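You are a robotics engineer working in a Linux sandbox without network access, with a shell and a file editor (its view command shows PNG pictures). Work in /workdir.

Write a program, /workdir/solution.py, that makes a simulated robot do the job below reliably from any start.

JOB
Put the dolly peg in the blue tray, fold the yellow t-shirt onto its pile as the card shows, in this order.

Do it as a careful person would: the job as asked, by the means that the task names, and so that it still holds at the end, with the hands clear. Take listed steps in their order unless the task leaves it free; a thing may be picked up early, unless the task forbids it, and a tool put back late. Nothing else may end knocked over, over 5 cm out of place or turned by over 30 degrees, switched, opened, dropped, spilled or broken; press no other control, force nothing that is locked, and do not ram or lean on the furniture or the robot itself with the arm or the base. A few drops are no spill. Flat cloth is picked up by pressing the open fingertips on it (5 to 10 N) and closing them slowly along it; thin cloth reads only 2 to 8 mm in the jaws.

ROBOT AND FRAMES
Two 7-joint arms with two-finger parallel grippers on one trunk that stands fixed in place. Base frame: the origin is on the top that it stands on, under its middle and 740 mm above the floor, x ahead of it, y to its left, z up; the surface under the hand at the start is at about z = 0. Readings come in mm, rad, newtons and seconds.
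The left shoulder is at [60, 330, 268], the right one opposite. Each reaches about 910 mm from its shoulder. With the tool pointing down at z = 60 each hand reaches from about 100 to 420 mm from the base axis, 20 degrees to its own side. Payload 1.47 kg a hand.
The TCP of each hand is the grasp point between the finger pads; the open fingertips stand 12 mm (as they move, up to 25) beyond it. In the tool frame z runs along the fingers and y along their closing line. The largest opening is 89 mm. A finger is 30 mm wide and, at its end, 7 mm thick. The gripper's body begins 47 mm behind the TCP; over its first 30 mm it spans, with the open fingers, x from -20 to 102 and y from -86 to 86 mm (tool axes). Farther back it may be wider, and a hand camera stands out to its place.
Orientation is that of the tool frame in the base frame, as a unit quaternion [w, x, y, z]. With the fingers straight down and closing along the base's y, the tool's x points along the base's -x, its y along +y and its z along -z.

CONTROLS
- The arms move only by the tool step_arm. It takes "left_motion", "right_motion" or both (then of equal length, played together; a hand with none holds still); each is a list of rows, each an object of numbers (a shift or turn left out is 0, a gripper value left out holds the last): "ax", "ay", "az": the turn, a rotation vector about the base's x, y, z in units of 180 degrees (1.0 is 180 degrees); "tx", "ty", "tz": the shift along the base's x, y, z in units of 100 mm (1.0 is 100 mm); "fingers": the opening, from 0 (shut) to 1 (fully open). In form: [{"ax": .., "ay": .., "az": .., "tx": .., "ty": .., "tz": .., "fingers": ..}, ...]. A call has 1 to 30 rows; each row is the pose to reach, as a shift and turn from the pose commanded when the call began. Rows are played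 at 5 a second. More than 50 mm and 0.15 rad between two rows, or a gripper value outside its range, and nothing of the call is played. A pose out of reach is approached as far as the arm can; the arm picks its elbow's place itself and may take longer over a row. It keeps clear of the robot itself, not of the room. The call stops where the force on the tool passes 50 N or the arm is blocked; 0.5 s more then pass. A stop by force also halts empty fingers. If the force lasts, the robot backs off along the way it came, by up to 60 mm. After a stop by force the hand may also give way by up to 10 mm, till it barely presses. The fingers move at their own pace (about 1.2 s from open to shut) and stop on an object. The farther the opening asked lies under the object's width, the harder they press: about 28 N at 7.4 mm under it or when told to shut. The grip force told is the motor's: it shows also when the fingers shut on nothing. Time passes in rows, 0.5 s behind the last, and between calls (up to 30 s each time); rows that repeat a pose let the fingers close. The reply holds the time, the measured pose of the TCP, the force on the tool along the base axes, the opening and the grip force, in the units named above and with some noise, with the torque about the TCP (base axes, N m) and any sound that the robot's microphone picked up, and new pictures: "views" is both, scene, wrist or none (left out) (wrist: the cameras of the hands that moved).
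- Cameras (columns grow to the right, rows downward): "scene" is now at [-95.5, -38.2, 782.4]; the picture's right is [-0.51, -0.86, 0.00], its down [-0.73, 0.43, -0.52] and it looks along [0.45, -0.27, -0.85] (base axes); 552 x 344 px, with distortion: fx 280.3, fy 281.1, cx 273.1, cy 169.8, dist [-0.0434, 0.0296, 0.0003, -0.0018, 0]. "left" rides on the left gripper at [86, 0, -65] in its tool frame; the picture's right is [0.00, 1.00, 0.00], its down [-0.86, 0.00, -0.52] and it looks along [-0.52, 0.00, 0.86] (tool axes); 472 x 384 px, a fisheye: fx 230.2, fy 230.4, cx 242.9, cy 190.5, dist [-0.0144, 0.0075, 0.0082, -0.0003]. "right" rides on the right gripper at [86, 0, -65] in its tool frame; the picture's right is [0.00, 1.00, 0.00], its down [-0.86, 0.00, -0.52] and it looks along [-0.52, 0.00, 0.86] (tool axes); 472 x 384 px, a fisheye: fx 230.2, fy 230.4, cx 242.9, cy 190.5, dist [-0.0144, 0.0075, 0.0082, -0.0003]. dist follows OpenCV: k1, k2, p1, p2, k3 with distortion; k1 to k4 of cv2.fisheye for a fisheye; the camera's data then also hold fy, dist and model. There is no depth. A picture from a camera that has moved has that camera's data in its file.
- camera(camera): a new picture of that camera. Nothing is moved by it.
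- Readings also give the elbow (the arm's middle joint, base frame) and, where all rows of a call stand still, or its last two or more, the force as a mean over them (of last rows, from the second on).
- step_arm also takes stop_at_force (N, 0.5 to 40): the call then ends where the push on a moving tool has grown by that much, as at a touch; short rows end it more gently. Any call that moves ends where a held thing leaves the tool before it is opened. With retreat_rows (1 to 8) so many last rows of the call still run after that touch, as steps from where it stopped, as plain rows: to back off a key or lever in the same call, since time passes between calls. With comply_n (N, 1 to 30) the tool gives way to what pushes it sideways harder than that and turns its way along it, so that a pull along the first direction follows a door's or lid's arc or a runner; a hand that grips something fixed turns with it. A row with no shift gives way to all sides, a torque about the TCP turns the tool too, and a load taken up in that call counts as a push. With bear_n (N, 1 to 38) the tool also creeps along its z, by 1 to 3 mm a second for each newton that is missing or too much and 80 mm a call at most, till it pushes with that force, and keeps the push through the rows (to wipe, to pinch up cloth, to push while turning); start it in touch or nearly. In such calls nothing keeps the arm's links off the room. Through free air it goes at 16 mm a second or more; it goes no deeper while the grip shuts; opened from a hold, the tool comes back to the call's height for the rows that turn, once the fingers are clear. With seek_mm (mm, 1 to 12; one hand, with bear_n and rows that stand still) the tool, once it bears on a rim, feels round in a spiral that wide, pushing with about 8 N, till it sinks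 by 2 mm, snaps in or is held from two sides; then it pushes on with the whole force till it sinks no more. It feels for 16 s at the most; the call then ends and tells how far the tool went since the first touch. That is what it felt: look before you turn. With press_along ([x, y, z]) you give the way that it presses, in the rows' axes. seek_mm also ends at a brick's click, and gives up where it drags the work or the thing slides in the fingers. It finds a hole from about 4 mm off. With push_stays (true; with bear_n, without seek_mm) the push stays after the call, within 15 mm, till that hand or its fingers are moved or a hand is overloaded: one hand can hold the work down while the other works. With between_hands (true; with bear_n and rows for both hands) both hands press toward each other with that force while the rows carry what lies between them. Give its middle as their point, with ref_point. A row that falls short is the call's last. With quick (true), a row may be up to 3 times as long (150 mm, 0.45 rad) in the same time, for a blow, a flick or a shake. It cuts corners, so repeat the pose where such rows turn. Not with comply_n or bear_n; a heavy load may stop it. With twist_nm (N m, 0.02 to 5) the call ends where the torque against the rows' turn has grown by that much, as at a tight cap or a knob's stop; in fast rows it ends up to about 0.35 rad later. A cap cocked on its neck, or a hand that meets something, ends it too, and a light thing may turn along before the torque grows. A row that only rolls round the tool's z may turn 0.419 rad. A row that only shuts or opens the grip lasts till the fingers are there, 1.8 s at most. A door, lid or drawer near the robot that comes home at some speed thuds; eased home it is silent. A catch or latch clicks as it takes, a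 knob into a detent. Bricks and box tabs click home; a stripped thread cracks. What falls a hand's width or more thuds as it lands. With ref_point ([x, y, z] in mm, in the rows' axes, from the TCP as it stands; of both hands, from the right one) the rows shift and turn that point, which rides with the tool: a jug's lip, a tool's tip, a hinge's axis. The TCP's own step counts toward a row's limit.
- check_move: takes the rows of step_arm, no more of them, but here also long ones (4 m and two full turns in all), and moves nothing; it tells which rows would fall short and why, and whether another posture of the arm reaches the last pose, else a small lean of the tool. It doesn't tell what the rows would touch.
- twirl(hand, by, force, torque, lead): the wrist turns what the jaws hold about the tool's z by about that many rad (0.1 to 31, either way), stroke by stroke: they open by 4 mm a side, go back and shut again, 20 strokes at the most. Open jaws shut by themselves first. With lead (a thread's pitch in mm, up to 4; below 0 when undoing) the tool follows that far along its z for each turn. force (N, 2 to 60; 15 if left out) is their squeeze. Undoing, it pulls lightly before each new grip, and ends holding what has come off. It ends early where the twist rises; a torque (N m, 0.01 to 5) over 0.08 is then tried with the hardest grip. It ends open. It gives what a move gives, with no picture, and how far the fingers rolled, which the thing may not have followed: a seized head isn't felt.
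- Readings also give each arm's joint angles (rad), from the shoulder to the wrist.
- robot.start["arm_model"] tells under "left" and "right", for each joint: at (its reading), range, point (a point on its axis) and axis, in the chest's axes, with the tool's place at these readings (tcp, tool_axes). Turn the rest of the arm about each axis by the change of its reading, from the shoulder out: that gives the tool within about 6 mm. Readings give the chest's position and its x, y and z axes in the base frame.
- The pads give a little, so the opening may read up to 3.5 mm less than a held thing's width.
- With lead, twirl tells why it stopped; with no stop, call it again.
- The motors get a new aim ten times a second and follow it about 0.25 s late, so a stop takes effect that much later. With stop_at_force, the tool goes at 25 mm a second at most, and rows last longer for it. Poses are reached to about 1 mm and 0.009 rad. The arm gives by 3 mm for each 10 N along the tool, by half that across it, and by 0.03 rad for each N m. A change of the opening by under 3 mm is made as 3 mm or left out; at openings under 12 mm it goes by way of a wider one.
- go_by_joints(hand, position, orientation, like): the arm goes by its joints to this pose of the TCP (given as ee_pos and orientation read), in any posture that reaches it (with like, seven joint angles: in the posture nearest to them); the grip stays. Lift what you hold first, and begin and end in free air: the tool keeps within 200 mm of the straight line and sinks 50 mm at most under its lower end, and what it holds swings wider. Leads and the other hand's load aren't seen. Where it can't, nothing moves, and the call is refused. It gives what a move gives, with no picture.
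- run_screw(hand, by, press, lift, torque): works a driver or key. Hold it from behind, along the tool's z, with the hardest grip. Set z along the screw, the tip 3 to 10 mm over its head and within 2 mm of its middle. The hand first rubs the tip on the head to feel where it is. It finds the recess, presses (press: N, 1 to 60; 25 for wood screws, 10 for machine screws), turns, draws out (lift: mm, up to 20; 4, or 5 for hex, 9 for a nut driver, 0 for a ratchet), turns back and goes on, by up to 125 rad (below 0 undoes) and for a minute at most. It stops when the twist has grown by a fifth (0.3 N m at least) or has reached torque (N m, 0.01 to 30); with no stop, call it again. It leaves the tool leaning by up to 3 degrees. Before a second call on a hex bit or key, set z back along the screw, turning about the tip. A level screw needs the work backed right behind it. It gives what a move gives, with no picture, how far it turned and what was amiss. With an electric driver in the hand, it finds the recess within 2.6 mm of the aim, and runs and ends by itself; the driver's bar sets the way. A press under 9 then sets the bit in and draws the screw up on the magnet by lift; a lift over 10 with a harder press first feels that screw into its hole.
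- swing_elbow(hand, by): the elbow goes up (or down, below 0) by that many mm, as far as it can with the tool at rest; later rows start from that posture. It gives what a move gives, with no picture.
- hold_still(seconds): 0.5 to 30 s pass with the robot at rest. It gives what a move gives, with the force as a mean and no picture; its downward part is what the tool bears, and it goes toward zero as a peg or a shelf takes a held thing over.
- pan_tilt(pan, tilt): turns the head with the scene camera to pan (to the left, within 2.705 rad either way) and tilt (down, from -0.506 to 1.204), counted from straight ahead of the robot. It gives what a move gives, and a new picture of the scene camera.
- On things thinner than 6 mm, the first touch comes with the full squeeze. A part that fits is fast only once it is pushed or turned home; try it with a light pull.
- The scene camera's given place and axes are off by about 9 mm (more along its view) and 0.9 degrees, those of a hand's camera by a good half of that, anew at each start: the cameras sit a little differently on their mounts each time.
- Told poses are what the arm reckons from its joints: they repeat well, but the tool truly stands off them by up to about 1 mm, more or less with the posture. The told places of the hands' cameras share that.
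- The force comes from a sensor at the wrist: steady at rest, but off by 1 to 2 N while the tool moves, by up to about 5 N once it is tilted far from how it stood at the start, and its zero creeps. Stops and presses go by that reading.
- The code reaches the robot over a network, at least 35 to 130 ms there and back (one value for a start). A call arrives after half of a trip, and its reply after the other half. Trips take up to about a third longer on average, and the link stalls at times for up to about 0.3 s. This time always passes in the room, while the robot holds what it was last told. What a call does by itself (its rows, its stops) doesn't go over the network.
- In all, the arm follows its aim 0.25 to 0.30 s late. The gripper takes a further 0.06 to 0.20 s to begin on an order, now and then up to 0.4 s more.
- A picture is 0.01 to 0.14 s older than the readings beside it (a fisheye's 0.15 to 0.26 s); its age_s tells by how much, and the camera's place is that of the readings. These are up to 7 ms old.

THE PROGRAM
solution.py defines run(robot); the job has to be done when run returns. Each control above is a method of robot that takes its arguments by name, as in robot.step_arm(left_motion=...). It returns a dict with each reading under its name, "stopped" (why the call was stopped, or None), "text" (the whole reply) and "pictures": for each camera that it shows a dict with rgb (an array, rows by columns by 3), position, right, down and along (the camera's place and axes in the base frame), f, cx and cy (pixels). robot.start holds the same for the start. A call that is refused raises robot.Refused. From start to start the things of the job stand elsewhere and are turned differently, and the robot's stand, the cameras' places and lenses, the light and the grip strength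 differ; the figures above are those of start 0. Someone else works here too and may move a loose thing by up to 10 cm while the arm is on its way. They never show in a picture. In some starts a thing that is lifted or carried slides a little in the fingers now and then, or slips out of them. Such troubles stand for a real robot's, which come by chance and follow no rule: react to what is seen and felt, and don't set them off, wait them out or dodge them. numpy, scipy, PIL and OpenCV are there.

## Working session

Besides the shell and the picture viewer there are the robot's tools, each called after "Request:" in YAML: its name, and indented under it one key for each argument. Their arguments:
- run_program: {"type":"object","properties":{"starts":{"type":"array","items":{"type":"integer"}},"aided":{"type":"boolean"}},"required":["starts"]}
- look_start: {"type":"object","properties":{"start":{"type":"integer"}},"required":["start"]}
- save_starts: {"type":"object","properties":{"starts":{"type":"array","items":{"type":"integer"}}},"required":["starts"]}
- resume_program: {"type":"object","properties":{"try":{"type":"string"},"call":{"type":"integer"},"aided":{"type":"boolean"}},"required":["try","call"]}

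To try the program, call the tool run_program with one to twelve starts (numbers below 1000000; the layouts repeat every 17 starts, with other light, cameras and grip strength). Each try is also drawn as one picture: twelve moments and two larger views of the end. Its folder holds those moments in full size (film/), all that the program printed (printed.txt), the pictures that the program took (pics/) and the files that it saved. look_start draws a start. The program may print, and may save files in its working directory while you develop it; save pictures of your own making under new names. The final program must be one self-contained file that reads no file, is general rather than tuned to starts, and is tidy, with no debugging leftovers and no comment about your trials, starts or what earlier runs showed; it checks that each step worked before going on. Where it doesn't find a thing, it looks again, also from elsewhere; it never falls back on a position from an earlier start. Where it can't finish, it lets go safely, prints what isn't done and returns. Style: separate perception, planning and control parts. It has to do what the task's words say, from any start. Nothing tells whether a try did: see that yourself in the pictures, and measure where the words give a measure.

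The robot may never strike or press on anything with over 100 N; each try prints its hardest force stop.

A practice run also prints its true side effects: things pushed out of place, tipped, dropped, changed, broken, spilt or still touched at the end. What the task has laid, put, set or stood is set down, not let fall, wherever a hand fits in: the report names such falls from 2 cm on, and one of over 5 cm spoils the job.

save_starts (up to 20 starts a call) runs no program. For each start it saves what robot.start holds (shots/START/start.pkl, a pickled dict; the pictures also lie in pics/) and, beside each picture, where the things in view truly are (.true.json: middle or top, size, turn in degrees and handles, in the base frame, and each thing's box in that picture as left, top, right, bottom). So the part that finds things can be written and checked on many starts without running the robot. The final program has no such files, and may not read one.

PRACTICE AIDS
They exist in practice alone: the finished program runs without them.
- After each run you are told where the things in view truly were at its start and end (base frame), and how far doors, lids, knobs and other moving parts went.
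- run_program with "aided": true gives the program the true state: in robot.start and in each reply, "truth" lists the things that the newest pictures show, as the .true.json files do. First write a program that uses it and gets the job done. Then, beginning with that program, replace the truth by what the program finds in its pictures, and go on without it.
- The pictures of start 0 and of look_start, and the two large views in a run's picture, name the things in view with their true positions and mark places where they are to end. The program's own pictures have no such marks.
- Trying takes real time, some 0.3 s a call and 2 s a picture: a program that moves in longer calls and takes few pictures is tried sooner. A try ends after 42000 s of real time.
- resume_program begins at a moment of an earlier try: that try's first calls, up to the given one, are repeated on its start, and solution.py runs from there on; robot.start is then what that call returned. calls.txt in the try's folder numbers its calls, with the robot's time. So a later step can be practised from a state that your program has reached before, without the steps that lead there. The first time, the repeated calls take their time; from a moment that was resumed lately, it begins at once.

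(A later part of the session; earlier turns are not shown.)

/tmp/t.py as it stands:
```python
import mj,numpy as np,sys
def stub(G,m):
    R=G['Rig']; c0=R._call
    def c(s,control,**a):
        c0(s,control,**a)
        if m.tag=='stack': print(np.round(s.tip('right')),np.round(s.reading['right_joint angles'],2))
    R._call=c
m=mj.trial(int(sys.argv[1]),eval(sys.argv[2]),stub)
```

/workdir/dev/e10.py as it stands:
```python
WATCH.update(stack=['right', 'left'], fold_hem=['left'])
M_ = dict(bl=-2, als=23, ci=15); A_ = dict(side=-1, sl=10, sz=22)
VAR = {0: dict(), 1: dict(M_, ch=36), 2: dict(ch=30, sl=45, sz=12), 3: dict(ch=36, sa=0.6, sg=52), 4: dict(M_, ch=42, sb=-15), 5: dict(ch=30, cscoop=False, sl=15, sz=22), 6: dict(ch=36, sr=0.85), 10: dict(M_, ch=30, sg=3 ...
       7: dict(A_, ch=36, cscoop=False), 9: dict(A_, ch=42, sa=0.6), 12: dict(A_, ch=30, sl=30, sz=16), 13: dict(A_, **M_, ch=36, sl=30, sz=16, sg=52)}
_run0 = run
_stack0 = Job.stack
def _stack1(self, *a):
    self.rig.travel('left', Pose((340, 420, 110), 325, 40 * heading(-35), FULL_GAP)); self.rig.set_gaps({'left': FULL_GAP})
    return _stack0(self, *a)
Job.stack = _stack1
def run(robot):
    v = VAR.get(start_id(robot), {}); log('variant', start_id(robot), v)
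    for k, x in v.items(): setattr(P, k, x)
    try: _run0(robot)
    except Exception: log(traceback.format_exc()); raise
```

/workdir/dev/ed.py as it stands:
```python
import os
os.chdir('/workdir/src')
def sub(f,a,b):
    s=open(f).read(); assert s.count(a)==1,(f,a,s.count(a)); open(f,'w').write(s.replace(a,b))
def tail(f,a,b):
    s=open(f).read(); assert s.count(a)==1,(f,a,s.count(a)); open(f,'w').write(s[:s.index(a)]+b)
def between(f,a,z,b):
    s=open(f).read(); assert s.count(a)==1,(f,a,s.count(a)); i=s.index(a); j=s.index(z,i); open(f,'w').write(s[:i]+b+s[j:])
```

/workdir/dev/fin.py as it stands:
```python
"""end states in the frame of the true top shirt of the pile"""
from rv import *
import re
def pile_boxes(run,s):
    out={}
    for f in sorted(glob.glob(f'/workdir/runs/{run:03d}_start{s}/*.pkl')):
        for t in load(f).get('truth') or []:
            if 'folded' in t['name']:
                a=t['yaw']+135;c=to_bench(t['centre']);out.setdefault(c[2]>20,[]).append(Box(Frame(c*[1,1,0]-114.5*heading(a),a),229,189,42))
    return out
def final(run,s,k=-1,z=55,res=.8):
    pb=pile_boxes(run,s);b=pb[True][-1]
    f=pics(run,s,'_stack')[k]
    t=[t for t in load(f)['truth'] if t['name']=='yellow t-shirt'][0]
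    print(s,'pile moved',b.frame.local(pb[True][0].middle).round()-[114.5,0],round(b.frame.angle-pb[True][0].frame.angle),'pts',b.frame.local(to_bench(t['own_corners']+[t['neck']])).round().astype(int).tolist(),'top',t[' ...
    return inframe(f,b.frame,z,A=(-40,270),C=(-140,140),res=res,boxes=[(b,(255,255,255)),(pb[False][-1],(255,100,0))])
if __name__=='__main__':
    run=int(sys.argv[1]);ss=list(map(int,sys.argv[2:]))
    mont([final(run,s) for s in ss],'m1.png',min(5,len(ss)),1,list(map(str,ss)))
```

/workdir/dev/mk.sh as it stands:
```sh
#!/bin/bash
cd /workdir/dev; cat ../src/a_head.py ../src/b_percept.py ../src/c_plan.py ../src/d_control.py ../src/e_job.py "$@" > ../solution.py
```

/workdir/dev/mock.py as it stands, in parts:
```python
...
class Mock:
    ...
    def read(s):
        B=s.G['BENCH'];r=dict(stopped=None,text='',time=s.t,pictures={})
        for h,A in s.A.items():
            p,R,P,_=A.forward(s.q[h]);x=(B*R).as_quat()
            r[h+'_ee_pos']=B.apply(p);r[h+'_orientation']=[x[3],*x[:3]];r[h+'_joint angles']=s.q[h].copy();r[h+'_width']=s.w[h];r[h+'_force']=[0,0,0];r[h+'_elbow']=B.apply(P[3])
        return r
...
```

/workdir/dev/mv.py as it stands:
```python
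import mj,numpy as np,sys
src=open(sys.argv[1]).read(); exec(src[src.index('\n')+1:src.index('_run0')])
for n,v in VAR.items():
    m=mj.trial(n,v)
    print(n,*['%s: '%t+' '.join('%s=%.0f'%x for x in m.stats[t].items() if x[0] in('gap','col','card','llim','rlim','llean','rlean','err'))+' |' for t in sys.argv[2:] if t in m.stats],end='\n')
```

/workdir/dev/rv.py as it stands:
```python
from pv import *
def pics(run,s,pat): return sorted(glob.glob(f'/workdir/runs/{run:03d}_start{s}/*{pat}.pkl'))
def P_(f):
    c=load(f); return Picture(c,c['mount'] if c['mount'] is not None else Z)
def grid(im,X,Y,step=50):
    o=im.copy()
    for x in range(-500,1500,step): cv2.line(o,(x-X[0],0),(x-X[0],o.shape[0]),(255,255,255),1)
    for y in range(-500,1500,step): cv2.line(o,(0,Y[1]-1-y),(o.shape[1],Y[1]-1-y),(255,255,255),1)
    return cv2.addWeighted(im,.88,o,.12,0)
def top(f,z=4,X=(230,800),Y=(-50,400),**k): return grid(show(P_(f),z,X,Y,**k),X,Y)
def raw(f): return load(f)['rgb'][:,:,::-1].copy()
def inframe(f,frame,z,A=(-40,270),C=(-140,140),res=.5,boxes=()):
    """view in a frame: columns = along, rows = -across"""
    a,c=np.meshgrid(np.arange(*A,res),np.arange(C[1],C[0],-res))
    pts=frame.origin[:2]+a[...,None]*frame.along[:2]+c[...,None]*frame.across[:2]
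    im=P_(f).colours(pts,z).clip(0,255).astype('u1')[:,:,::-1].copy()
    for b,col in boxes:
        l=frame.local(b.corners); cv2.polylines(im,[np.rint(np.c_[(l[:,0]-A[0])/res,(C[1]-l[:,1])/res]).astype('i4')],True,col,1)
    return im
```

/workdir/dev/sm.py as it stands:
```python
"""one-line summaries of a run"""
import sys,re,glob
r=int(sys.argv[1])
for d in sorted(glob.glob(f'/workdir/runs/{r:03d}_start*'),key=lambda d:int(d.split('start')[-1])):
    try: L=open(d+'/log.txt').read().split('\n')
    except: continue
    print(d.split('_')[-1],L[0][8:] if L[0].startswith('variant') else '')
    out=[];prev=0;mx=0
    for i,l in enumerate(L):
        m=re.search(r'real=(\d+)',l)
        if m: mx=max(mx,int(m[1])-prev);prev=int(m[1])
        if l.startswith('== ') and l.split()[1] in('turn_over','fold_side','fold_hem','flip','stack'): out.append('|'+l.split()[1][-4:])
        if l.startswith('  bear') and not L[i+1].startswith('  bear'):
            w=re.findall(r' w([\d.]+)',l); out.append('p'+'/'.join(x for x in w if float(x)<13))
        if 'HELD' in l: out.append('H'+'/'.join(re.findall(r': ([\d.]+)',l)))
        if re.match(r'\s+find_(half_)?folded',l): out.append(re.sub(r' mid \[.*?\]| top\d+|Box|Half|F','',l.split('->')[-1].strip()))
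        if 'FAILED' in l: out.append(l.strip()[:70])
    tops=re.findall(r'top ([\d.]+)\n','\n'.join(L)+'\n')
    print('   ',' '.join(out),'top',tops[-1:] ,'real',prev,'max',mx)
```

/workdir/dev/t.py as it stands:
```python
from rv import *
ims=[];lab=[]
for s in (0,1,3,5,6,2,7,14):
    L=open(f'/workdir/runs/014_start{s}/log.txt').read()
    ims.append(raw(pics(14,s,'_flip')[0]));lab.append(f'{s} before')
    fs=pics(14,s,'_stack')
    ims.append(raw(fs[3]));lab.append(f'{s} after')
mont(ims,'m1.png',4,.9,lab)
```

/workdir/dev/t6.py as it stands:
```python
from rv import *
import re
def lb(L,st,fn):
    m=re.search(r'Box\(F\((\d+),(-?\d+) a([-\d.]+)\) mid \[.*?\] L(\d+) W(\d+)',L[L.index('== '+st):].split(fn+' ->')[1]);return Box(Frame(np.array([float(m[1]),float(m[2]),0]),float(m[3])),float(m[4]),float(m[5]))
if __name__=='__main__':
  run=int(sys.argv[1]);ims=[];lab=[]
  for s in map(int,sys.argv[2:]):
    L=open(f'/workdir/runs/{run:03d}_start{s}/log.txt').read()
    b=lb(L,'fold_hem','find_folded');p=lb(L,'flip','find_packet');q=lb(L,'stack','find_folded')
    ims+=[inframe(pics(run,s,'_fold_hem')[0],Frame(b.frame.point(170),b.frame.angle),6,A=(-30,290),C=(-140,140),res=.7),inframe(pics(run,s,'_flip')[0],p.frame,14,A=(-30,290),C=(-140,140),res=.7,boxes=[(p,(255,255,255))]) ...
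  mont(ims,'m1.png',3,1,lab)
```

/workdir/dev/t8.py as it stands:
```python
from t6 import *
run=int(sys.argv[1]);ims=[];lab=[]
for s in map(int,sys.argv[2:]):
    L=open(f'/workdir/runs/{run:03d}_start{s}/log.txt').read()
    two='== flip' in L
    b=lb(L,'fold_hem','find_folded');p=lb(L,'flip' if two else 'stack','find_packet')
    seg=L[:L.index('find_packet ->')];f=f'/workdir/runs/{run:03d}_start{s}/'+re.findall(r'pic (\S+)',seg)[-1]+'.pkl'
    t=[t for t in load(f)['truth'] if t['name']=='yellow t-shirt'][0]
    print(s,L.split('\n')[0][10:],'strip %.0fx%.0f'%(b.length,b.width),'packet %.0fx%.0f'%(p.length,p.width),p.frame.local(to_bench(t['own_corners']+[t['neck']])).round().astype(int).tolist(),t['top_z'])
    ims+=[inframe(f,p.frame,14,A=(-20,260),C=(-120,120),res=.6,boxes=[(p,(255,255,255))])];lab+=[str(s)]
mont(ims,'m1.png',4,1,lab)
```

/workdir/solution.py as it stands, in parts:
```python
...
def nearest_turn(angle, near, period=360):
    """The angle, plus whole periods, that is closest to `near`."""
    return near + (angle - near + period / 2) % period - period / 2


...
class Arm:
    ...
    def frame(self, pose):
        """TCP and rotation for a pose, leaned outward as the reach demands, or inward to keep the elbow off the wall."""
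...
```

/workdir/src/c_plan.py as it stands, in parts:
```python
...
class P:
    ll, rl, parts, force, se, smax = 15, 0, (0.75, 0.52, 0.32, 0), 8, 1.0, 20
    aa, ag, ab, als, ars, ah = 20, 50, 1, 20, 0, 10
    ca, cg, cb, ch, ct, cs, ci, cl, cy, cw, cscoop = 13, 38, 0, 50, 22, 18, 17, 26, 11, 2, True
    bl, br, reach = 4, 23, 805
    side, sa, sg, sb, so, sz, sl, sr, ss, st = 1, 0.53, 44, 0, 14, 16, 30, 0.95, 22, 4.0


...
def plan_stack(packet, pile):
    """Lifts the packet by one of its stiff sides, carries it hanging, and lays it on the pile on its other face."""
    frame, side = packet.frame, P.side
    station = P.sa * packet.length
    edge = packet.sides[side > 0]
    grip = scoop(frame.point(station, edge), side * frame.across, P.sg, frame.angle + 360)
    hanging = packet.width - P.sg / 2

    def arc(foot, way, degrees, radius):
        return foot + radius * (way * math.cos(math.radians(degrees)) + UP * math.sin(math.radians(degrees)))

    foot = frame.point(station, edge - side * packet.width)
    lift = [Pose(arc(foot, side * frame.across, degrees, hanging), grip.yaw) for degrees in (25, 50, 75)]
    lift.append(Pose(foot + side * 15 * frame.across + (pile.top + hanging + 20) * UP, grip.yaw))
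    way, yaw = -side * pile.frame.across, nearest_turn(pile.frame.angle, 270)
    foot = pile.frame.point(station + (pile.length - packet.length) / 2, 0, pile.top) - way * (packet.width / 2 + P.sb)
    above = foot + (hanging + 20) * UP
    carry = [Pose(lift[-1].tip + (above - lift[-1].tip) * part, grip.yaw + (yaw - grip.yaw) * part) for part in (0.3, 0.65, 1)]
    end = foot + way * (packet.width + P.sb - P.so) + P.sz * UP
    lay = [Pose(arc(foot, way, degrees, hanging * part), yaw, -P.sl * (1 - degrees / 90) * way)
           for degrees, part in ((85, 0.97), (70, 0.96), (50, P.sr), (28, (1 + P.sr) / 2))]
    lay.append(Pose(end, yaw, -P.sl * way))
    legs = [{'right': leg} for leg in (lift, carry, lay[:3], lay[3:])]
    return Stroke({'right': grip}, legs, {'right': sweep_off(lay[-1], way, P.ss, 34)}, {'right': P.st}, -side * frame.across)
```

```bash
cd /workdir/dev; python3 - <<'EOF'
from ed import *
sub('c_plan.py',"P.sg, frame.angle + 360)","P.sg, frame.angle + 360, -15 * (side < 0) * frame.along)")
sub('c_plan.py',"1, 0.53, 44, 0, 14, 16, 30,","1, 0.53, 44, 0, 14, 18, 20,")
EOF
cd /workdir/dev; python3 - <<'EOF'
s=open('e10.py').read()
s=s.replace("ch=30, sl=45, sz=12","ch=30, sz=12").replace("sl=15, sz=22","sl=8, sz=22").replace("6: dict(ch=36, sr=0.85)","6: dict(ch=36, sr=0.85, sl=26)")
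open('e10.py','w').write(s)
EOF
python3 mv.py e10.py stack;PYTHONPATH=.:$PYTHONPATH python3 /tmp/t.py 12 "dict(side=-1,sl=30)"; ./mk.sh dbg.py ids.py e10.py; python3 -c "import ast;ast.parse(open('/workdir/solution.py').read())"
```

```text
0 stack: gap=243 col=204 card=103 llim=112 llean=-0 rlim=66 rlean=-28 err=-0 |
1 stack: gap=239 col=209 card=100 llim=112 llean=-0 rlim=66 rlean=-28 err=-0 |
2 stack: gap=242 col=204 card=96 llim=112 llean=-0 rlim=67 rlean=-28 err=-0 |
3 stack: gap=255 col=208 card=99 llim=112 llean=-0 rlim=65 rlean=-28 err=-0 |
4 stack: gap=243 col=204 card=106 llim=112 llean=-0 rlim=66 rlean=-34 err=-0 |
5 stack: gap=242 col=205 card=103 llim=112 llean=-0 rlim=67 rlean=-37 err=-0 |
6 stack: gap=243 col=204 card=94 llim=112 llean=-0 rlim=66 rlean=-40 err=-0 |
10 stack: gap=240 col=207 card=94 llim=112 llean=-0 rlim=67 rlean=-31 err=-0 |
7 stack: gap=234 col=159 card=86 llim=112 llean=-0 rlim=0 rlean=-31 err=-28 |
9 stack: gap=247 col=170 card=56 llim=112 llean=-0 rlim=0 rlean=-28 err=-31 |
12 stack: gap=234 col=159 card=71 llim=112 llean=-0 rlim=0 rlean=-28 err=-28 |
13 stack: gap=234 col=164 card=46 llim=112 llean=-0 rlim=0 rlean=-28 err=-32 |
[483. 139. 170.] [ 0.23 -0.23  0.    2.38  0.    0.99 -0.3 ]
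[483. 139. 170.] [ 0.23 -0.23  0.    2.38  0.    0.99 -0.3 ]
[468.  57. 119.] [-0.03 -0.28  0.    2.57  0.26  1.02 -2.28]
[468.  57.  12.] [ 0.    0.01  0.    2.67  0.39  0.63 -2.43]
[468.  57.  15.] [ 0.   -0.    0.    2.67  0.39  0.64 -2.42]
[469.  58.  11.] [ 0.   -0.05 -0.01  2.76  0.63  0.52 -2.68]
[469.  58.  10.] [ 0.01 -0.05 -0.01  2.78  0.73  0.49 -2.79]
[469.  58.  10.] [ 0.02 -0.06 -0.02  2.81  0.84  0.47 -2.91]
[469.  58.  10.] [ 0.04 -0.07 -0.06  2.83  1.03  0.45 -3.05]
[469.  58.  10.] [ 0.08 -0.08 -0.1   2.84  1.12  0.45 -3.05]
[469.  58.  10.] [ 0.11 -0.08 -0.13  2.85  1.19  0.44 -3.05]
[468.  57.  33.] [ 0.04 -0.06 -0.05  2.67  0.35  0.7  -2.39]
[510. 213. 240.] [ 0.1  -0.03  0.16  1.97  0.01  1.2  -1.84]
[797.  69. 240.] [-0.2   0.38 -0.15  1.45  0.06  1.32 -1.35]
[900.  91. 174.] [-0.32  0.85 -0.13  0.89  0.15  1.4  -1.43]
[974. 106.  68.] [-0.37  1.05 -0.08  0.89  0.21  0.99 -1.53]
[991. 110. 149.] [-0.37  0.95 -0.09  0.89  0.21  0.99 -1.54]
[850.  77. 277.] [-0.35  0.15  0.    1.84  0.    0.66 -0.  ]
[850.  77. 277.] [-0.35  0.15  0.    1.84  0.    0.66 -0.  ]
[850.  77. 277.] [-0.35  0.15  0.    1.84  0.    0.66 -0.  ]
```

```bash
cd /workdir/dev; python3 - <<'EOF'
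from ed import *
sub('c_plan.py',"P.sg, frame.angle + 360, -15","P.sg, frame.angle + 270 + 90 * side, -15")
sub('c_plan.py',"nearest_turn(pile.frame.angle, 270)","nearest_turn(pile.frame.angle, 270) - 180 * (side < 0)")
EOF
cd /workdir/dev; python3 mv.py e10.py stack | tail -4; ./mk.sh dbg.py ids.py e10.py; python3 -c "import ast;ast.parse(open('/workdir/solution.py').read())"
```

```text
7 stack: gap=280 col=168 card=83 llim=112 llean=-0 rlim=32 rlean=-31 err=-0 |
9 stack: gap=294 col=180 card=54 llim=112 llean=-0 rlim=36 rlean=-28 err=-0 |
12 stack: gap=280 col=168 card=68 llim=112 llean=-0 rlim=32 rlean=-28 err=-0 |
13 stack: gap=280 col=171 card=44 llim=112 llean=-0 rlim=33 rlean=-28 err=-0 |
```

Request:
run_program:
  starts: [0,1,2,3,4,5,6,10,7,9,12,13]
  aided: true

```text
start 0: the program ran to its end; ended at 223 s after 154 calls; force stops 0; side effects: none; picture: runs/018_start0/film.png
truly, at the start (base frame, mm): dolly peg middle [642.0, -356.0, 8.0], turned -111.0 degrees; dolly tray top [206.0, 18.0, 4.0], turned 109.0 degrees; yellow t-shirt middle [377.0, -259.0, 2.0], its own corners (two of the hem, then the upper outer ends) [[659.0, -213.0, 2.0], [424.0, 22.0, 2.0], [118.0, -162.0, 3.0], [475.0, -519.0, 3.0]], the middle of its top edge [234.0, -402.0, 2.0], 100% lying open; folding card middle [363.0, -704.0, 133.0], turned 128.0 degrees; blue tray middle [206.0, 18.0, 15.0], turned 109.0 degrees; folded yellow t-shirt middle [725.0, -537.0, 31.0], turned 108.0 degrees; folded yellow t-shirt middle [733.0, -542.0, 10.0], turned 106.0 degrees
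truly, at the end (base frame, mm): dolly peg middle [205.0, 15.0, 12.0], turned -161.0 degrees; dolly tray top [206.0, 18.0, 4.0], turned 109.0 degrees; yellow t-shirt middle [729.0, -509.0, 61.0], its own corners (two of the hem, then the upper outer ends) [[680.0, -626.0, 43.0], [608.0, -505.0, 52.0], [743.0, -552.0, 49.0], [696.0, -462.0, 56.0]], the middle of its top edge [648.0, -557.0, 48.0], 24% lying open; folded yellow t-shirt middle [725.0, -537.0, 31.0], turned 108.0 degrees; folded yellow t-shirt middle [733.0, -542.0, 10.0], turned 106.0 degrees; blue tray middle [206.0, 18.0, 15.0], turned 109.0 degrees; folding card middle [363.0, -704.0, 133.0], turned 128.0 degrees

start 1: the program ran to its end; ended at 216 s after 153 calls; force stops 0; side effects: none; picture: runs/018_start1/film.png
truly, at the start (base frame, mm): dolly peg middle [668.0, -346.0, 8.0], turned 178.0 degrees; dolly tray top [348.0, -30.0, 4.0], turned 130.0 degrees; yellow t-shirt middle [413.0, -294.0, 2.0], its own corners (two of the hem, then the upper outer ends) [[694.0, -248.0, 2.0], [459.0, -13.0, 2.0], [153.0, -197.0, 3.0], [510.0, -554.0, 3.0]], the middle of its top edge [269.0, -438.0, 2.0], 100% lying open; blue tray middle [348.0, -30.0, 15.0], turned 130.0 degrees; folding card middle [314.0, -692.0, 133.0], turned 138.0 degrees
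truly, at the end (base frame, mm): dolly peg middle [351.0, -29.0, 12.0], turned -139.0 degrees; dolly tray top [348.0, -30.0, 4.0], turned 130.0 degrees; yellow t-shirt middle [723.0, -566.0, 61.0], its own corners (two of the hem, then the upper outer ends) [[705.0, -685.0, 43.0], [618.0, -571.0, 47.0], [745.0, -604.0, 51.0], [675.0, -542.0, 54.0]], the middle of its top edge [649.0, -632.0, 43.0], 24% lying open; blue tray middle [348.0, -30.0, 15.0], turned 130.0 degrees; folded yellow t-shirt middle [725.0, -583.0, 31.0], turned 122.0 degrees; folded yellow t-shirt middle [727.0, -583.0, 10.0], turned 119.0 degrees; folding card middle [314.0, -692.0, 133.0], turned 138.0 degrees

start 2: the program ran to its end; ended at 217 s after 154 calls; force stops 0; side effects: none; picture: runs/018_start2/film.png
truly, at the start (base frame, mm): dolly peg middle [711.0, -318.0, 8.0], turned -131.0 degrees; dolly tray top [211.0, -72.0, 4.0], turned 130.0 degrees; yellow t-shirt middle [413.0, -294.0, 2.0], its own corners (two of the hem, then the upper outer ends) [[694.0, -248.0, 2.0], [459.0, -13.0, 2.0], [153.0, -197.0, 3.0], [510.0, -554.0, 3.0]], the middle of its top edge [269.0, -438.0, 2.0], 100% lying open; folding card middle [452.0, -780.0, 133.0], turned 129.0 degrees; blue tray middle [211.0, -72.0, 15.0], turned 130.0 degrees; folded yellow t-shirt middle [687.0, -603.0, 31.0], turned 130.0 degrees; folded yellow t-shirt middle [687.0, -601.0, 10.0], turned 127.0 degrees
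truly, at the end (base frame, mm): dolly peg middle [216.0, -70.0, 12.0], turned -140.0 degrees; dolly tray top [211.0, -72.0, 4.0], turned 130.0 degrees; yellow t-shirt middle [682.0, -582.0, 57.0], its own corners (two of the hem, then the upper outer ends) [[641.0, -678.0, 43.0], [569.0, -617.0, 49.0], [716.0, -625.0, 58.0], [637.0, -560.0, 56.0]], the middle of its top edge [607.0, -654.0, 48.0], 26% lying open; folded yellow t-shirt middle [687.0, -603.0, 31.0], turned 130.0 degrees; folded yellow t-shirt middle [687.0, -601.0, 10.0], turned 127.0 degrees; folding card middle [452.0, -780.0, 133.0], turned 129.0 degrees; blue tray middle [211.0, -72.0, 15.0], turned 130.0 degrees

start 3: the program ran to its end; ended at 231 s after 153 calls; force stops 0; side effects: none; picture: runs/018_start3/film.png
truly, at the start (base frame, mm): dolly peg middle [622.0, -398.0, 8.0], turned -128.0 degrees; dolly tray top [297.0, 28.0, 4.0], turned 142.0 degrees; yellow t-shirt middle [413.0, -294.0, 2.0], its own corners (two of the hem, then the upper outer ends) [[694.0, -248.0, 2.0], [459.0, -13.0, 2.0], [153.0, -197.0, 3.0], [510.0, -554.0, 3.0]], the middle of its top edge [269.0, -438.0, 2.0], 100% lying open; blue tray middle [297.0, 28.0, 15.0], turned 142.0 degrees; folded yellow t-shirt middle [735.0, -554.0, 31.0], turned 130.0 degrees; folding card middle [478.0, -796.0, 133.0], turned 123.0 degrees; folded yellow t-shirt middle [735.0, -552.0, 10.0], turned 127.0 degrees
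truly, at the end (base frame, mm): dolly peg middle [296.0, 25.0, 12.0], turned -128.0 degrees; dolly tray top [297.0, 28.0, 4.0], turned 142.0 degrees; yellow t-shirt middle [726.0, -543.0, 60.0], its own corners (two of the hem, then the upper outer ends) [[735.0, -681.0, 40.0], [604.0, -539.0, 43.0], [734.0, -574.0, 48.0], [675.0, -510.0, 52.0]], the middle of its top edge [663.0, -611.0, 43.0], 23% lying open; folded yellow t-shirt middle [735.0, -554.0, 31.0], turned 130.0 degrees; blue tray middle [297.0, 28.0, 15.0], turned 142.0 degrees; folded yellow t-shirt middle [735.0, -552.0, 10.0], turned 127.0 degrees; folding card middle [478.0, -796.0, 133.0], turned 123.0 degrees

start 4: the program ran to its end; ended at 223 s after 154 calls; force stops 0; side effects: none; picture: runs/018_start4/film.png
truly, at the start (base frame, mm): dolly peg middle [665.0, -393.0, 8.0], turned -126.0 degrees; dolly tray top [212.0, -28.0, 4.0], turned 141.0 degrees; yellow t-shirt middle [413.0, -294.0, 2.0], its own corners (two of the hem, then the upper outer ends) [[694.0, -248.0, 2.0], [459.0, -13.0, 2.0], [153.0, -197.0, 3.0], [510.0, -554.0, 3.0]], the middle of its top edge [269.0, -438.0, 2.0], 100% lying open; folding card middle [465.0, -758.0, 133.0], turned 134.0 degrees; blue tray middle [212.0, -28.0, 15.0], turned 141.0 degrees
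truly, at the end (base frame, mm): dolly peg middle [211.0, -31.0, 12.0], turned -129.0 degrees; dolly tray top [212.0, -28.0, 4.0], turned 141.0 degrees; yellow t-shirt middle [769.0, -468.0, 50.0], its own corners (two of the hem, then the upper outer ends) [[763.0, -591.0, 43.0], [663.0, -502.0, 20.0], [788.0, -506.0, 48.0], [705.0, -448.0, 43.0]], the middle of its top edge [700.0, -552.0, 43.0], 27% lying open; folded yellow t-shirt middle [797.0, -512.0, 31.0], turned 135.0 degrees; folded yellow t-shirt middle [800.0, -513.0, 10.0], turned 133.0 degrees; blue tray middle [212.0, -28.0, 15.0], turned 141.0 degrees; folding card middle [465.0, -758.0, 133.0], turned 134.0 degrees

start 5: the program ran to its end; ended at 233 s after 152 calls; force stops 0; side effects: none; picture: runs/018_start5/film.png
truly, at the start (base frame, mm): dolly peg middle [650.0, -437.0, 8.0], turned -120.0 degrees; dolly tray top [205.0, -67.0, 4.0], turned 133.0 degrees; yellow t-shirt middle [413.0, -294.0, 2.0], its own corners (two of the hem, then the upper outer ends) [[694.0, -248.0, 2.0], [459.0, -13.0, 2.0], [153.0, -197.0, 3.0], [510.0, -554.0, 3.0]], the middle of its top edge [269.0, -438.0, 2.0], 100% lying open; folding card middle [341.0, -692.0, 133.0], turned 134.0 degrees; blue tray middle [205.0, -67.0, 15.0], turned 133.0 degrees
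truly, at the end (base frame, mm): dolly peg middle [202.0, -70.0, 12.0], turned -137.0 degrees; dolly tray top [205.0, -67.0, 4.0], turned 133.0 degrees; yellow t-shirt middle [756.0, -543.0, 57.0], its own corners (two of the hem, then the upper outer ends) [[778.0, -664.0, 43.0], [630.0, -578.0, 43.0], [761.0, -572.0, 47.0], [787.0, -637.0, 56.0]], the middle of its top edge [727.0, -641.0, 44.0], 29% lying open; folded yellow t-shirt middle [760.0, -553.0, 31.0], turned 152.0 degrees; folded yellow t-shirt middle [767.0, -557.0, 10.0], turned 149.0 degrees; blue tray middle [205.0, -67.0, 15.0], turned 133.0 degrees; folding card middle [341.0, -692.0, 133.0], turned 134.0 degrees

start 6: the program ran to its end; ended at 225 s after 154 calls; force stops 0; side effects: none; picture: runs/018_start6/film.png
truly, at the start (base frame, mm): dolly peg middle [729.0, -387.0, 8.0], turned -127.0 degrees; dolly tray top [202.0, -37.0, 4.0], turned 167.0 degrees; yellow t-shirt middle [413.0, -294.0, 2.0], its own corners (two of the hem, then the upper outer ends) [[694.0, -248.0, 2.0], [459.0, -13.0, 2.0], [153.0, -197.0, 3.0], [510.0, -554.0, 3.0]], the middle of its top edge [269.0, -438.0, 2.0], 100% lying open; folding card middle [468.0, -789.0, 133.0], turned 139.0 degrees; blue tray middle [202.0, -37.0, 15.0], turned 167.0 degrees; folded yellow t-shirt middle [752.0, -619.0, 31.0], turned 163.0 degrees; folded yellow t-shirt middle [753.0, -616.0, 10.0], turned 160.0 degrees
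truly, at the end (base frame, mm): dolly peg middle [202.0, -39.0, 12.0], turned -103.0 degrees; dolly tray top [202.0, -37.0, 4.0], turned 167.0 degrees; yellow t-shirt middle [736.0, -602.0, 54.0], its own corners (two of the hem, then the upper outer ends) [[779.0, -730.0, 43.0], [636.0, -688.0, 52.0], [769.0, -624.0, 55.0], [681.0, -608.0, 55.0]], the middle of its top edge [730.0, -698.0, 49.0], 28% lying open; folded yellow t-shirt middle [752.0, -619.0, 31.0], turned 163.0 degrees; folded yellow t-shirt middle [753.0, -616.0, 10.0], turned 160.0 degrees; folding card middle [468.0, -789.0, 133.0], turned 139.0 degrees; blue tray middle [202.0, -37.0, 15.0], turned 167.0 degrees

start 10: the program ran to its end; ended at 229 s after 154 calls; force stops 0; side effects: none; picture: runs/018_start10/film.png
truly, at the start (base frame, mm): dolly peg middle [635.0, -478.0, 8.0], turned -126.0 degrees; dolly tray top [242.0, -54.0, 4.0], turned 140.0 degrees; yellow t-shirt middle [413.0, -294.0, 2.0], its own corners (two of the hem, then the upper outer ends) [[694.0, -248.0, 2.0], [459.0, -13.0, 2.0], [153.0, -197.0, 3.0], [510.0, -554.0, 3.0]], the middle of its top edge [269.0, -438.0, 2.0], 100% lying open; folding card middle [295.0, -668.0, 133.0], turned 137.0 degrees; blue tray middle [242.0, -54.0, 15.0], turned 140.0 degrees
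truly, at the end (base frame, mm): dolly peg middle [242.0, -57.0, 12.0], turned -131.0 degrees; dolly tray top [242.0, -54.0, 4.0], turned 140.0 degrees; yellow t-shirt middle [775.0, -581.0, 62.0], its own corners (two of the hem, then the upper outer ends) [[750.0, -720.0, 26.0], [679.0, -579.0, 45.0], [781.0, -633.0, 51.0], [741.0, -529.0, 56.0]], the middle of its top edge [696.0, -624.0, 47.0], 22% lying open; folded yellow t-shirt middle [768.0, -602.0, 31.0], turned 103.0 degrees; folded yellow t-shirt middle [775.0, -607.0, 10.0], turned 100.0 degrees; blue tray middle [242.0, -54.0, 15.0], turned 140.0 degrees

start 7: the program ran to its end; ended at 235 s after 160 calls; force stops 0; side effects: none; picture: runs/018_start7/film.png
truly, at the start (base frame, mm): dolly peg middle [662.0, -327.0, 8.0], turned -173.0 degrees; dolly tray top [266.0, 59.0, 4.0], turned 153.0 degrees; yellow t-shirt middle [377.0, -259.0, 2.0], its own corners (two of the hem, then the upper outer ends) [[659.0, -213.0, 2.0], [424.0, 23.0, 2.0], [118.0, -162.0, 3.0], [475.0, -519.0, 3.0]], the middle of its top edge [234.0, -402.0, 2.0], 100% lying open; blue tray middle [266.0, 59.0, 15.0], turned 153.0 degrees; folding card middle [360.0, -714.0, 133.0], turned 143.0 degrees; folded yellow t-shirt middle [746.0, -534.0, 31.0], turned 161.0 degrees; folded yellow t-shirt middle [748.0, -531.0, 10.0], turned 159.0 degrees
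truly, at the end (base frame, mm): dolly peg middle [265.0, 56.0, 12.0], turned -118.0 degrees; dolly tray top [266.0, 59.0, 4.0], turned 153.0 degrees; yellow t-shirt middle [782.0, -539.0, 51.0], its own corners (two of the hem, then the upper outer ends) [[796.0, -675.0, 38.0], [618.0, -603.0, 28.0], [842.0, -547.0, 47.0], [725.0, -551.0, 60.0]], the middle of its top edge [772.0, -639.0, 48.0], 29% lying open; folded yellow t-shirt middle [746.0, -534.0, 31.0], turned 161.0 degrees; folded yellow t-shirt middle [748.0, -531.0, 10.0], turned 159.0 degrees; blue tray middle [266.0, 59.0, 15.0], turned 153.0 degrees; folding card middle [360.0, -714.0, 133.0], turned 143.0 degrees

start 9: the program ran to its end; ended at 221 s after 153 calls; force stops 0; side effects: none; picture: runs/018_start9/film.png
truly, at the start (base frame, mm): dolly peg middle [630.0, -435.0, 8.0], turned -126.0 degrees; dolly tray top [198.0, -33.0, 4.0], turned 161.0 degrees; yellow t-shirt middle [413.0, -294.0, 2.0], its own corners (two of the hem, then the upper outer ends) [[694.0, -248.0, 2.0], [459.0, -13.0, 2.0], [153.0, -197.0, 3.0], [510.0, -554.0, 3.0]], the middle of its top edge [269.0, -438.0, 2.0], 100% lying open; folding card middle [429.0, -807.0, 133.0], turned 131.0 degrees; folded yellow t-shirt middle [739.0, -597.0, 31.0], turned 111.0 degrees; blue tray middle [198.0, -33.0, 15.0], turned 161.0 degrees; folded yellow t-shirt middle [746.0, -602.0, 10.0], turned 108.0 degrees
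truly, at the end (base frame, mm): dolly peg middle [198.0, -34.0, 12.0], turned -109.0 degrees; dolly tray top [198.0, -33.0, 4.0], turned 161.0 degrees; yellow t-shirt middle [729.0, -594.0, 47.0], its own corners (two of the hem, then the upper outer ends) [[687.0, -705.0, 43.0], [637.0, -541.0, 35.0], [643.0, -504.0, 1.0], [682.0, -579.0, 50.0]], the middle of its top edge [641.0, -658.0, 42.0], 36% lying open; folded yellow t-shirt middle [741.0, -602.0, 31.0], turned 112.0 degrees; folded yellow t-shirt middle [746.0, -603.0, 10.0], turned 108.0 degrees; blue tray middle [198.0, -33.0, 15.0], turned 161.0 degrees; folding card middle [429.0, -807.0, 133.0], turned 131.0 degrees

start 12: the program ran to its end; ended at 239 s after 164 calls; force stops 0; side effects: none; picture: runs/018_start12/film.png
truly, at the start (base frame, mm): dolly peg middle [639.0, -313.0, 8.0], turned -111.0 degrees; dolly tray top [217.0, 12.0, 4.0], turned 113.0 degrees; yellow t-shirt middle [377.0, -259.0, 2.0], its own corners (two of the hem, then the upper outer ends) [[659.0, -213.0, 2.0], [424.0, 22.0, 2.0], [118.0, -162.0, 3.0], [475.0, -519.0, 3.0]], the middle of its top edge [234.0, -402.0, 2.0], 100% lying open; folding card middle [316.0, -659.0, 133.0], turned 134.0 degrees; blue tray middle [217.0, 12.0, 15.0], turned 113.0 degrees; folded yellow t-shirt middle [698.0, -562.0, 31.0], turned 147.0 degrees
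truly, at the end (base frame, mm): dolly peg middle [216.0, 9.0, 12.0], turned -158.0 degrees; dolly tray top [217.0, 12.0, 4.0], turned 113.0 degrees; yellow t-shirt middle [715.0, -558.0, 48.0], its own corners (two of the hem, then the upper outer ends) [[730.0, -662.0, 49.0], [619.0, -625.0, 43.0], [618.0, -512.0, 44.0], [657.0, -551.0, 57.0]], the middle of its top edge [659.0, -648.0, 46.0], 32% lying open; folded yellow t-shirt middle [698.0, -562.0, 31.0], turned 147.0 degrees; folded yellow t-shirt middle [705.0, -568.0, 10.0], turned 144.0 degrees; blue tray middle [217.0, 12.0, 15.0], turned 113.0 degrees; folding card middle [316.0, -659.0, 133.0], turned 134.0 degrees

start 13: the program ran to its end; ended at 224 s after 152 calls; force stops 0; side effects: none; picture: runs/018_start13/film.png
truly, at the start (base frame, mm): dolly peg middle [600.0, -334.0, 8.0], turned -145.0 degrees; dolly tray top [236.0, 24.0, 4.0], turned 117.0 degrees; yellow t-shirt middle [377.0, -259.0, 2.0], its own corners (two of the hem, then the upper outer ends) [[659.0, -213.0, 2.0], [424.0, 22.0, 2.0], [118.0, -162.0, 3.0], [475.0, -519.0, 3.0]], the middle of its top edge [234.0, -402.0, 2.0], 100% lying open; folding card middle [370.0, -722.0, 133.0], turned 133.0 degrees; blue tray middle [236.0, 24.0, 15.0], turned 117.0 degrees; folded yellow t-shirt middle [708.0, -550.0, 31.0], turned 103.0 degrees; folded yellow t-shirt middle [715.0, -554.0, 10.0], turned 100.0 degrees
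truly, at the end (base frame, mm): dolly peg middle [235.0, 21.0, 12.0], turned -153.0 degrees; dolly tray top [236.0, 24.0, 4.0], turned 117.0 degrees; yellow t-shirt middle [729.0, -577.0, 52.0], its own corners (two of the hem, then the upper outer ends) [[643.0, -628.0, 49.0], [602.0, -472.0, 39.0], [732.0, -634.0, 49.0], [686.0, -523.0, 55.0]], the middle of its top edge [627.0, -612.0, 49.0], 29% lying open; folded yellow t-shirt middle [708.0, -550.0, 31.0], turned 103.0 degrees; folded yellow t-shirt middle [715.0, -554.0, 10.0], turned 100.0 degrees; blue tray middle [236.0, 24.0, 15.0], turned 117.0 degrees; folding card middle [370.0, -722.0, 133.0], turned 133.0 degrees
```

```bash
cd /workdir/dev; python3 sm.py 18 | cut -c1-420; python3 t8.py 18 0 1 2 3 4 5 6 10 7 9 12 13; cp m1.png m2.png; python3 fin.py 18 0 1 2 3 4 5 6 10 7 9 12 13
```

```text
start0 0 {}
    |over p p p10.4 p4.4/4.0 H4.0/4.0 |side ((264,83 a-16.2) corner [ -5. 245.] tip [328. 349.]) p p p12.8/12.4 p4.0/3.2 H2.0/2.0 |_hem ((295,176 a-14.6) L440 W179) p p p p p11.6/11.6 p4.0/4.4 H4.0/4.0 |tack p p p p p p p8.4 H7.6 top ['121.0'] real 4229 max 319
start1 1 {'bl': -2, 'als': 23, 'ci': 15, 'ch': 36}
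    |over p p p11.2 p3.6/4.0 H3.6/4.0 |side ((311,78 a-15.9) corner [ -8. 240.] tip [318. 339.]) p p p9.6 p2.4/2.4 H2.4/2.4 |_hem ((333,169 a-14.5) L439 W178) p p p p p10.8/12.4 p5.2/4.0 H4.8/3.2 |tack p p p p p p p7.6 H6.8 top ['132.0'] real 4233 max 336
start2 2 {'ch': 30, 'sz': 12}
    |over p p p10.6 p3.6/3.6 H3.6/3.6 |side ((283,76 a-15.3) corner [ -5. 248.] tip [326. 346.]) p p p12.5/11.2 p3.6/2.3 H2.3/2.3 |_hem ((312,170 a-13.0) L440 W179) p p p p p11.9/11.2 p6.9/4.3 H6.9/4.3 |tack p p p p p p p7.3 H7.3 top ['92.0'] real 3925 max 230
start3 3 {'ch': 36, 'sa': 0.6, 'sg': 52}
    |over p p p10.8 p4.3/3.5 H4.3/3.5 |side ((261,70 a-14.4) corner [ -7. 242.] tip [319. 339.]) p p p12.4/12.7 p3.2/2.7 H2.7/2.4 |_hem ((287,168 a-13.5) L439 W181) p p p p p12.7/12.4 p5.7/3.5 H5.1/3.5 |tack p p p p p p8.1 H7.6 top ['106.0'] real 4500 max 329
start4 4 {'bl': -2, 'als': 23, 'ci': 15, 'ch': 42, 'sb': -15}
    |over p p p11.2 p4.0/4.0 H4.0/4.0 |side ((259,72 a-14.2) corner [ -9. 230.] tip [322. 342.]) p p p12.8/10.9 p4.5/2.4 H1.9/2.4 |_hem ((283,167 a-12.6) L436 W181) p p p p p10.9 p3.5/4.5 H3.5/4.0 |tack p p p p p p p11.2 H9.9 top ['85.0'] real 4387 max 353
start5 5 {'ch': 30, 'cscoop': False, 'sl': 8, 'sz': 22}
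    |over p p p9.9 p4.2/3.4 H4.2/3.4 |side ((271,66 a-13.7) corner [ -4. 241.] tip [314. 333.]) p p p12.5/12.2 p3.4/2.7 H2.7/2.3 |_hem ((295,161 a-12.7) L435 W182) p p p p4.2/4.6 H4.2/3.4 |tack p p p p p p p8.4 H7.2 top ['112.0'] real 4093 max 231
start6 6 {'ch': 36, 'sr': 0.85, 'sl': 26}
    |over p p p10.7 p4.4/4.4 H4.1/4.4 |side ((273,78 a-15.8) corner [ -8. 241.] tip [318. 340.]) p p p12.6/11.8 p4.1/3.0 H2.2/2.2 |_hem ((301,173 a-14.7) L436 W181) p p p p p12.6 p4.8/4.4 H4.8/4.4 |tack p p p p p p p8.5 H7.8 top ['89.0'] real 4502 max 331
start7 7 {'side': -1, 'sl': 10, 'sz': 22, 'ch': 36, 'cscoop': False}
    |over p p p11.2 p4.5/3.6 H4.5/3.6 |side ((267,82 a-15.9) corner [ -6. 245.] tip [323. 348.]) p p p11.5 p2.5/2.8 H2.5/2.5 |_hem ((294,175 a-14.1) L440 W178) p p p p3.6/3.1 p3.1 p3.1 p3.1 p3.1/5.6 H3.1/5.6 |tack p p p p p p8.4 H8.1 top ['85.0'] real 4662 max 345
start9 9 {'side': -1, 'sl': 10, 'sz': 22, 'ch': 42, 'sa': 0.6}
    |over p p p12.8 p4.0/4.9 H4.0/3.2 |side ((260,77 a-15.4) corner [ -6. 241.] tip [314. 335.]) p p p12.4 p4.0/2.0 H2.3/2.0 |_hem ((286,172 a-14.2) L436 W182) p p p p p12.8/12.8 p5.2/4.9 H5.2/4.0 |tack p p p p p p7.6 H6.8 top ['93.0'] real 3856 max 343
start10 10 {'bl': -2, 'als': 23, 'ci': 15, 'ch': 30, 'sg': 36, 'sb': 12}
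    |over p p p10.9 p4.1/4.4 H4.1/4.4 |side ((280,74 a-15.0) corner [ -4. 247.] tip [331. 347.]) p p p11.6/11.6 p3.1/2.7 H2.7/2.4 |_hem ((304,166 a-13.2) L441 W173) p p p p p10.5/11.9 p5.4/4.1 H5.4/4.1 |tack p p p p p p p8.5 H7.5 top ['117.0'] real 4580 max 432
start12 12 {'side': -1, 'sl': 30, 'sz': 16, 'ch': 30}
    |over p p p11.3 p4.3/3.6 H4.3/3.6 |side ((260,78 a-15.8) corner [ -9. 235.] tip [321. 346.]) p p p12.0/11.5 p2.9/2.9 H2.9/2.4 |_hem ((289,174 a-14.6) L437 W179) p p p p p9.1/10.8 p2.4/6.0 p4.3 p4.3 p4.3 p4.3 p4.3 p3.6/4.3 H3.6/4.3 |tack p p p p p p8.4 H7.7 top ['77.0'] real 4641 max 399
start13 13 {'side': -1, 'sl': 30, 'sz': 16, 'bl': -2, 'als': 23, 'ci': 15, 'ch': 36, 'sg': 52}
    |over p p p10.9 p6.2/3.9 H4.3/3.9 |side ((266,73 a-14.8) corner [-11. 243.] tip [324. 345.]) p p p12.9 p2.7/2.3 H2.3/2.3 |_hem ((288,166 a-12.7) L437 W176) p p p p p12.9 p5.9/4.7 H5.5/4.7 |tack p p p p p p9.8 H9.4 top ['80.0'] real 4360 max 348
0 {} strip 440x179 packet 217x194 [[205, -29], [214, 51], [106, -47], [113, 71], [205, 12]] 41.0
1 {'bl': -2, 'als': 23, 'ci': 15, 'ch': 36} strip 439x178 packet 229x189 [[195, -19], [203, 41], [118, -47], [134, 62], [216, -9]] 41.0
2 {'ch': 30, 'sz': 12} strip 440x179 packet 222x191 [[201, -20], [214, 38], [107, -54], [124, 60], [208, -7]] 36.0
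3 {'ch': 36, 'sa': 0.6, 'sg': 52} strip 439x181 packet 230x195 [[183, -5], [208, 47], [117, -43], [134, 61], [216, -11]] 46.0
4 {'bl': -2, 'als': 23, 'ci': 15, 'ch': 42, 'sb': -15} strip 436x181 packet 225x199 [[189, -10], [208, 57], [119, -39], [131, 72], [215, 2]] 39.0
5 {'ch': 30, 'cscoop': False, 'sl': 8, 'sz': 22} strip 435x182 packet 231x199 [[183, -6], [198, 53], [124, -38], [140, 58], [217, -16]] 38.0
6 {'ch': 36, 'sr': 0.85, 'sl': 26} strip 436x181 packet 221x196 [[196, -17], [164, 45], [106, -36], [123, 65], [207, -4]] 48.0
10  {'bl': -2, 'als': 23, 'ci': 15, 'ch': 30, 'sg': 36, 'sb': 12} strip 441x173 packet 222x189 [[197, -17], [209, 29], [115, -42], [124, 74], [209, 8]] 40.0
7 {'side': -1, 'sl': 10, 'sz': 22, 'ch': 36, 'cscoop': False} strip 440x178 packet 224x196 [[226, -27], [223, 47], [94, -59], [111, 54], [195, -14]] 32.0
9 {'side': -1, 'sl': 10, 'sz': 22, 'ch': 42, 'sa': 0.6} strip 436x182 packet 226x197 [[177, -21], [203, 55], [118, -30], [127, 70], [217, 7]] 51.0
12  {'side': -1, 'sl': 30, 'sz': 16, 'ch': 30} strip 437x179 packet 218x203 [[171, -13], [217, 40], [105, -38], [112, 77], [206, 16]] 40.0
13  {'side': -1, 'sl': 30, 'sz': 16, 'bl': -2, 'als': 23, 'ci': 15, 'ch': 36, 'sg': 52} strip 437x176 packet 221x188 [[200, -15], [211, 39], [113, -50], [116, 59], [205, -6]] 38.0
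0 pile moved [ 0.5 -0. ] 0 pts [[185, 71], [216, -67], [102, 20], [119, -80], [194, -5]] top 121.0 mid [102. -25.]
1 pile moved [-0.5  0. ] 0 pts [[186, 76], [199, -67], [109, 28], [135, -61], [205, 1]] top 132.0 mid [107. -15.]
2 pile moved [ 0.5 -0. ] 0 pts [[198, 28], [214, -65], [106, 35], [125, -65], [209, -12]] top 92.0 mid [105. -19.]
3 pile moved [ 0.5 -0. ] 0 pts [[196, 97], [205, -96], [128, 15], [132, -72], [206, -3]] top 106.0 mid [114. -14.]
4 pile moved [-0.5  0. ] 0 pts [[194, 32], [202, -102], [117, -11], [134, -110], [211, -40]] top 85.0 mid [103. -51.]
5 pile moved [0.5 0. ] 0 pts [[204, 68], [198, -103], [131, 10], [176, 63], [208, 12]] top 112.0 mid [108.  -8.]
6 pile moved [-0.5 -0. ] 0 pts [[213, 58], [214, -91], [114, 18], [125, -71], [196, 2]] top 89.0 mid [103. -20.]
10 pile moved [ 0.5 -0. ] 0 pts [[159, 111], [196, -42], [109, 33], [124, -77], [190, 5]] top 117.0 mid [103. -19.]
7 pile moved [0.5 0. ] 0 pts [[232, 93], [221, -99], [96, 95], [137, -14], [205, 59]] top 85.0 mid [108.  36.]
9 pile moved [-0.5 -5. ] 1 pts [[203, 75], [188, -96], [169, -128], [161, -43], [228, 14]] top 93.0 mid [123. -12.]
12 pile moved [-0.5  0. ] 0 pts [[181, 81], [210, -32], [116, -94], [128, -40], [208, 14]] top 77.0 mid [102.  12.]
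13 pile moved [ 0.5 -0. ] 0 pts [[195, 61], [200, -100], [110, 87], [130, -31], [207, 42]] top 80.0 mid [100.  31.]
```

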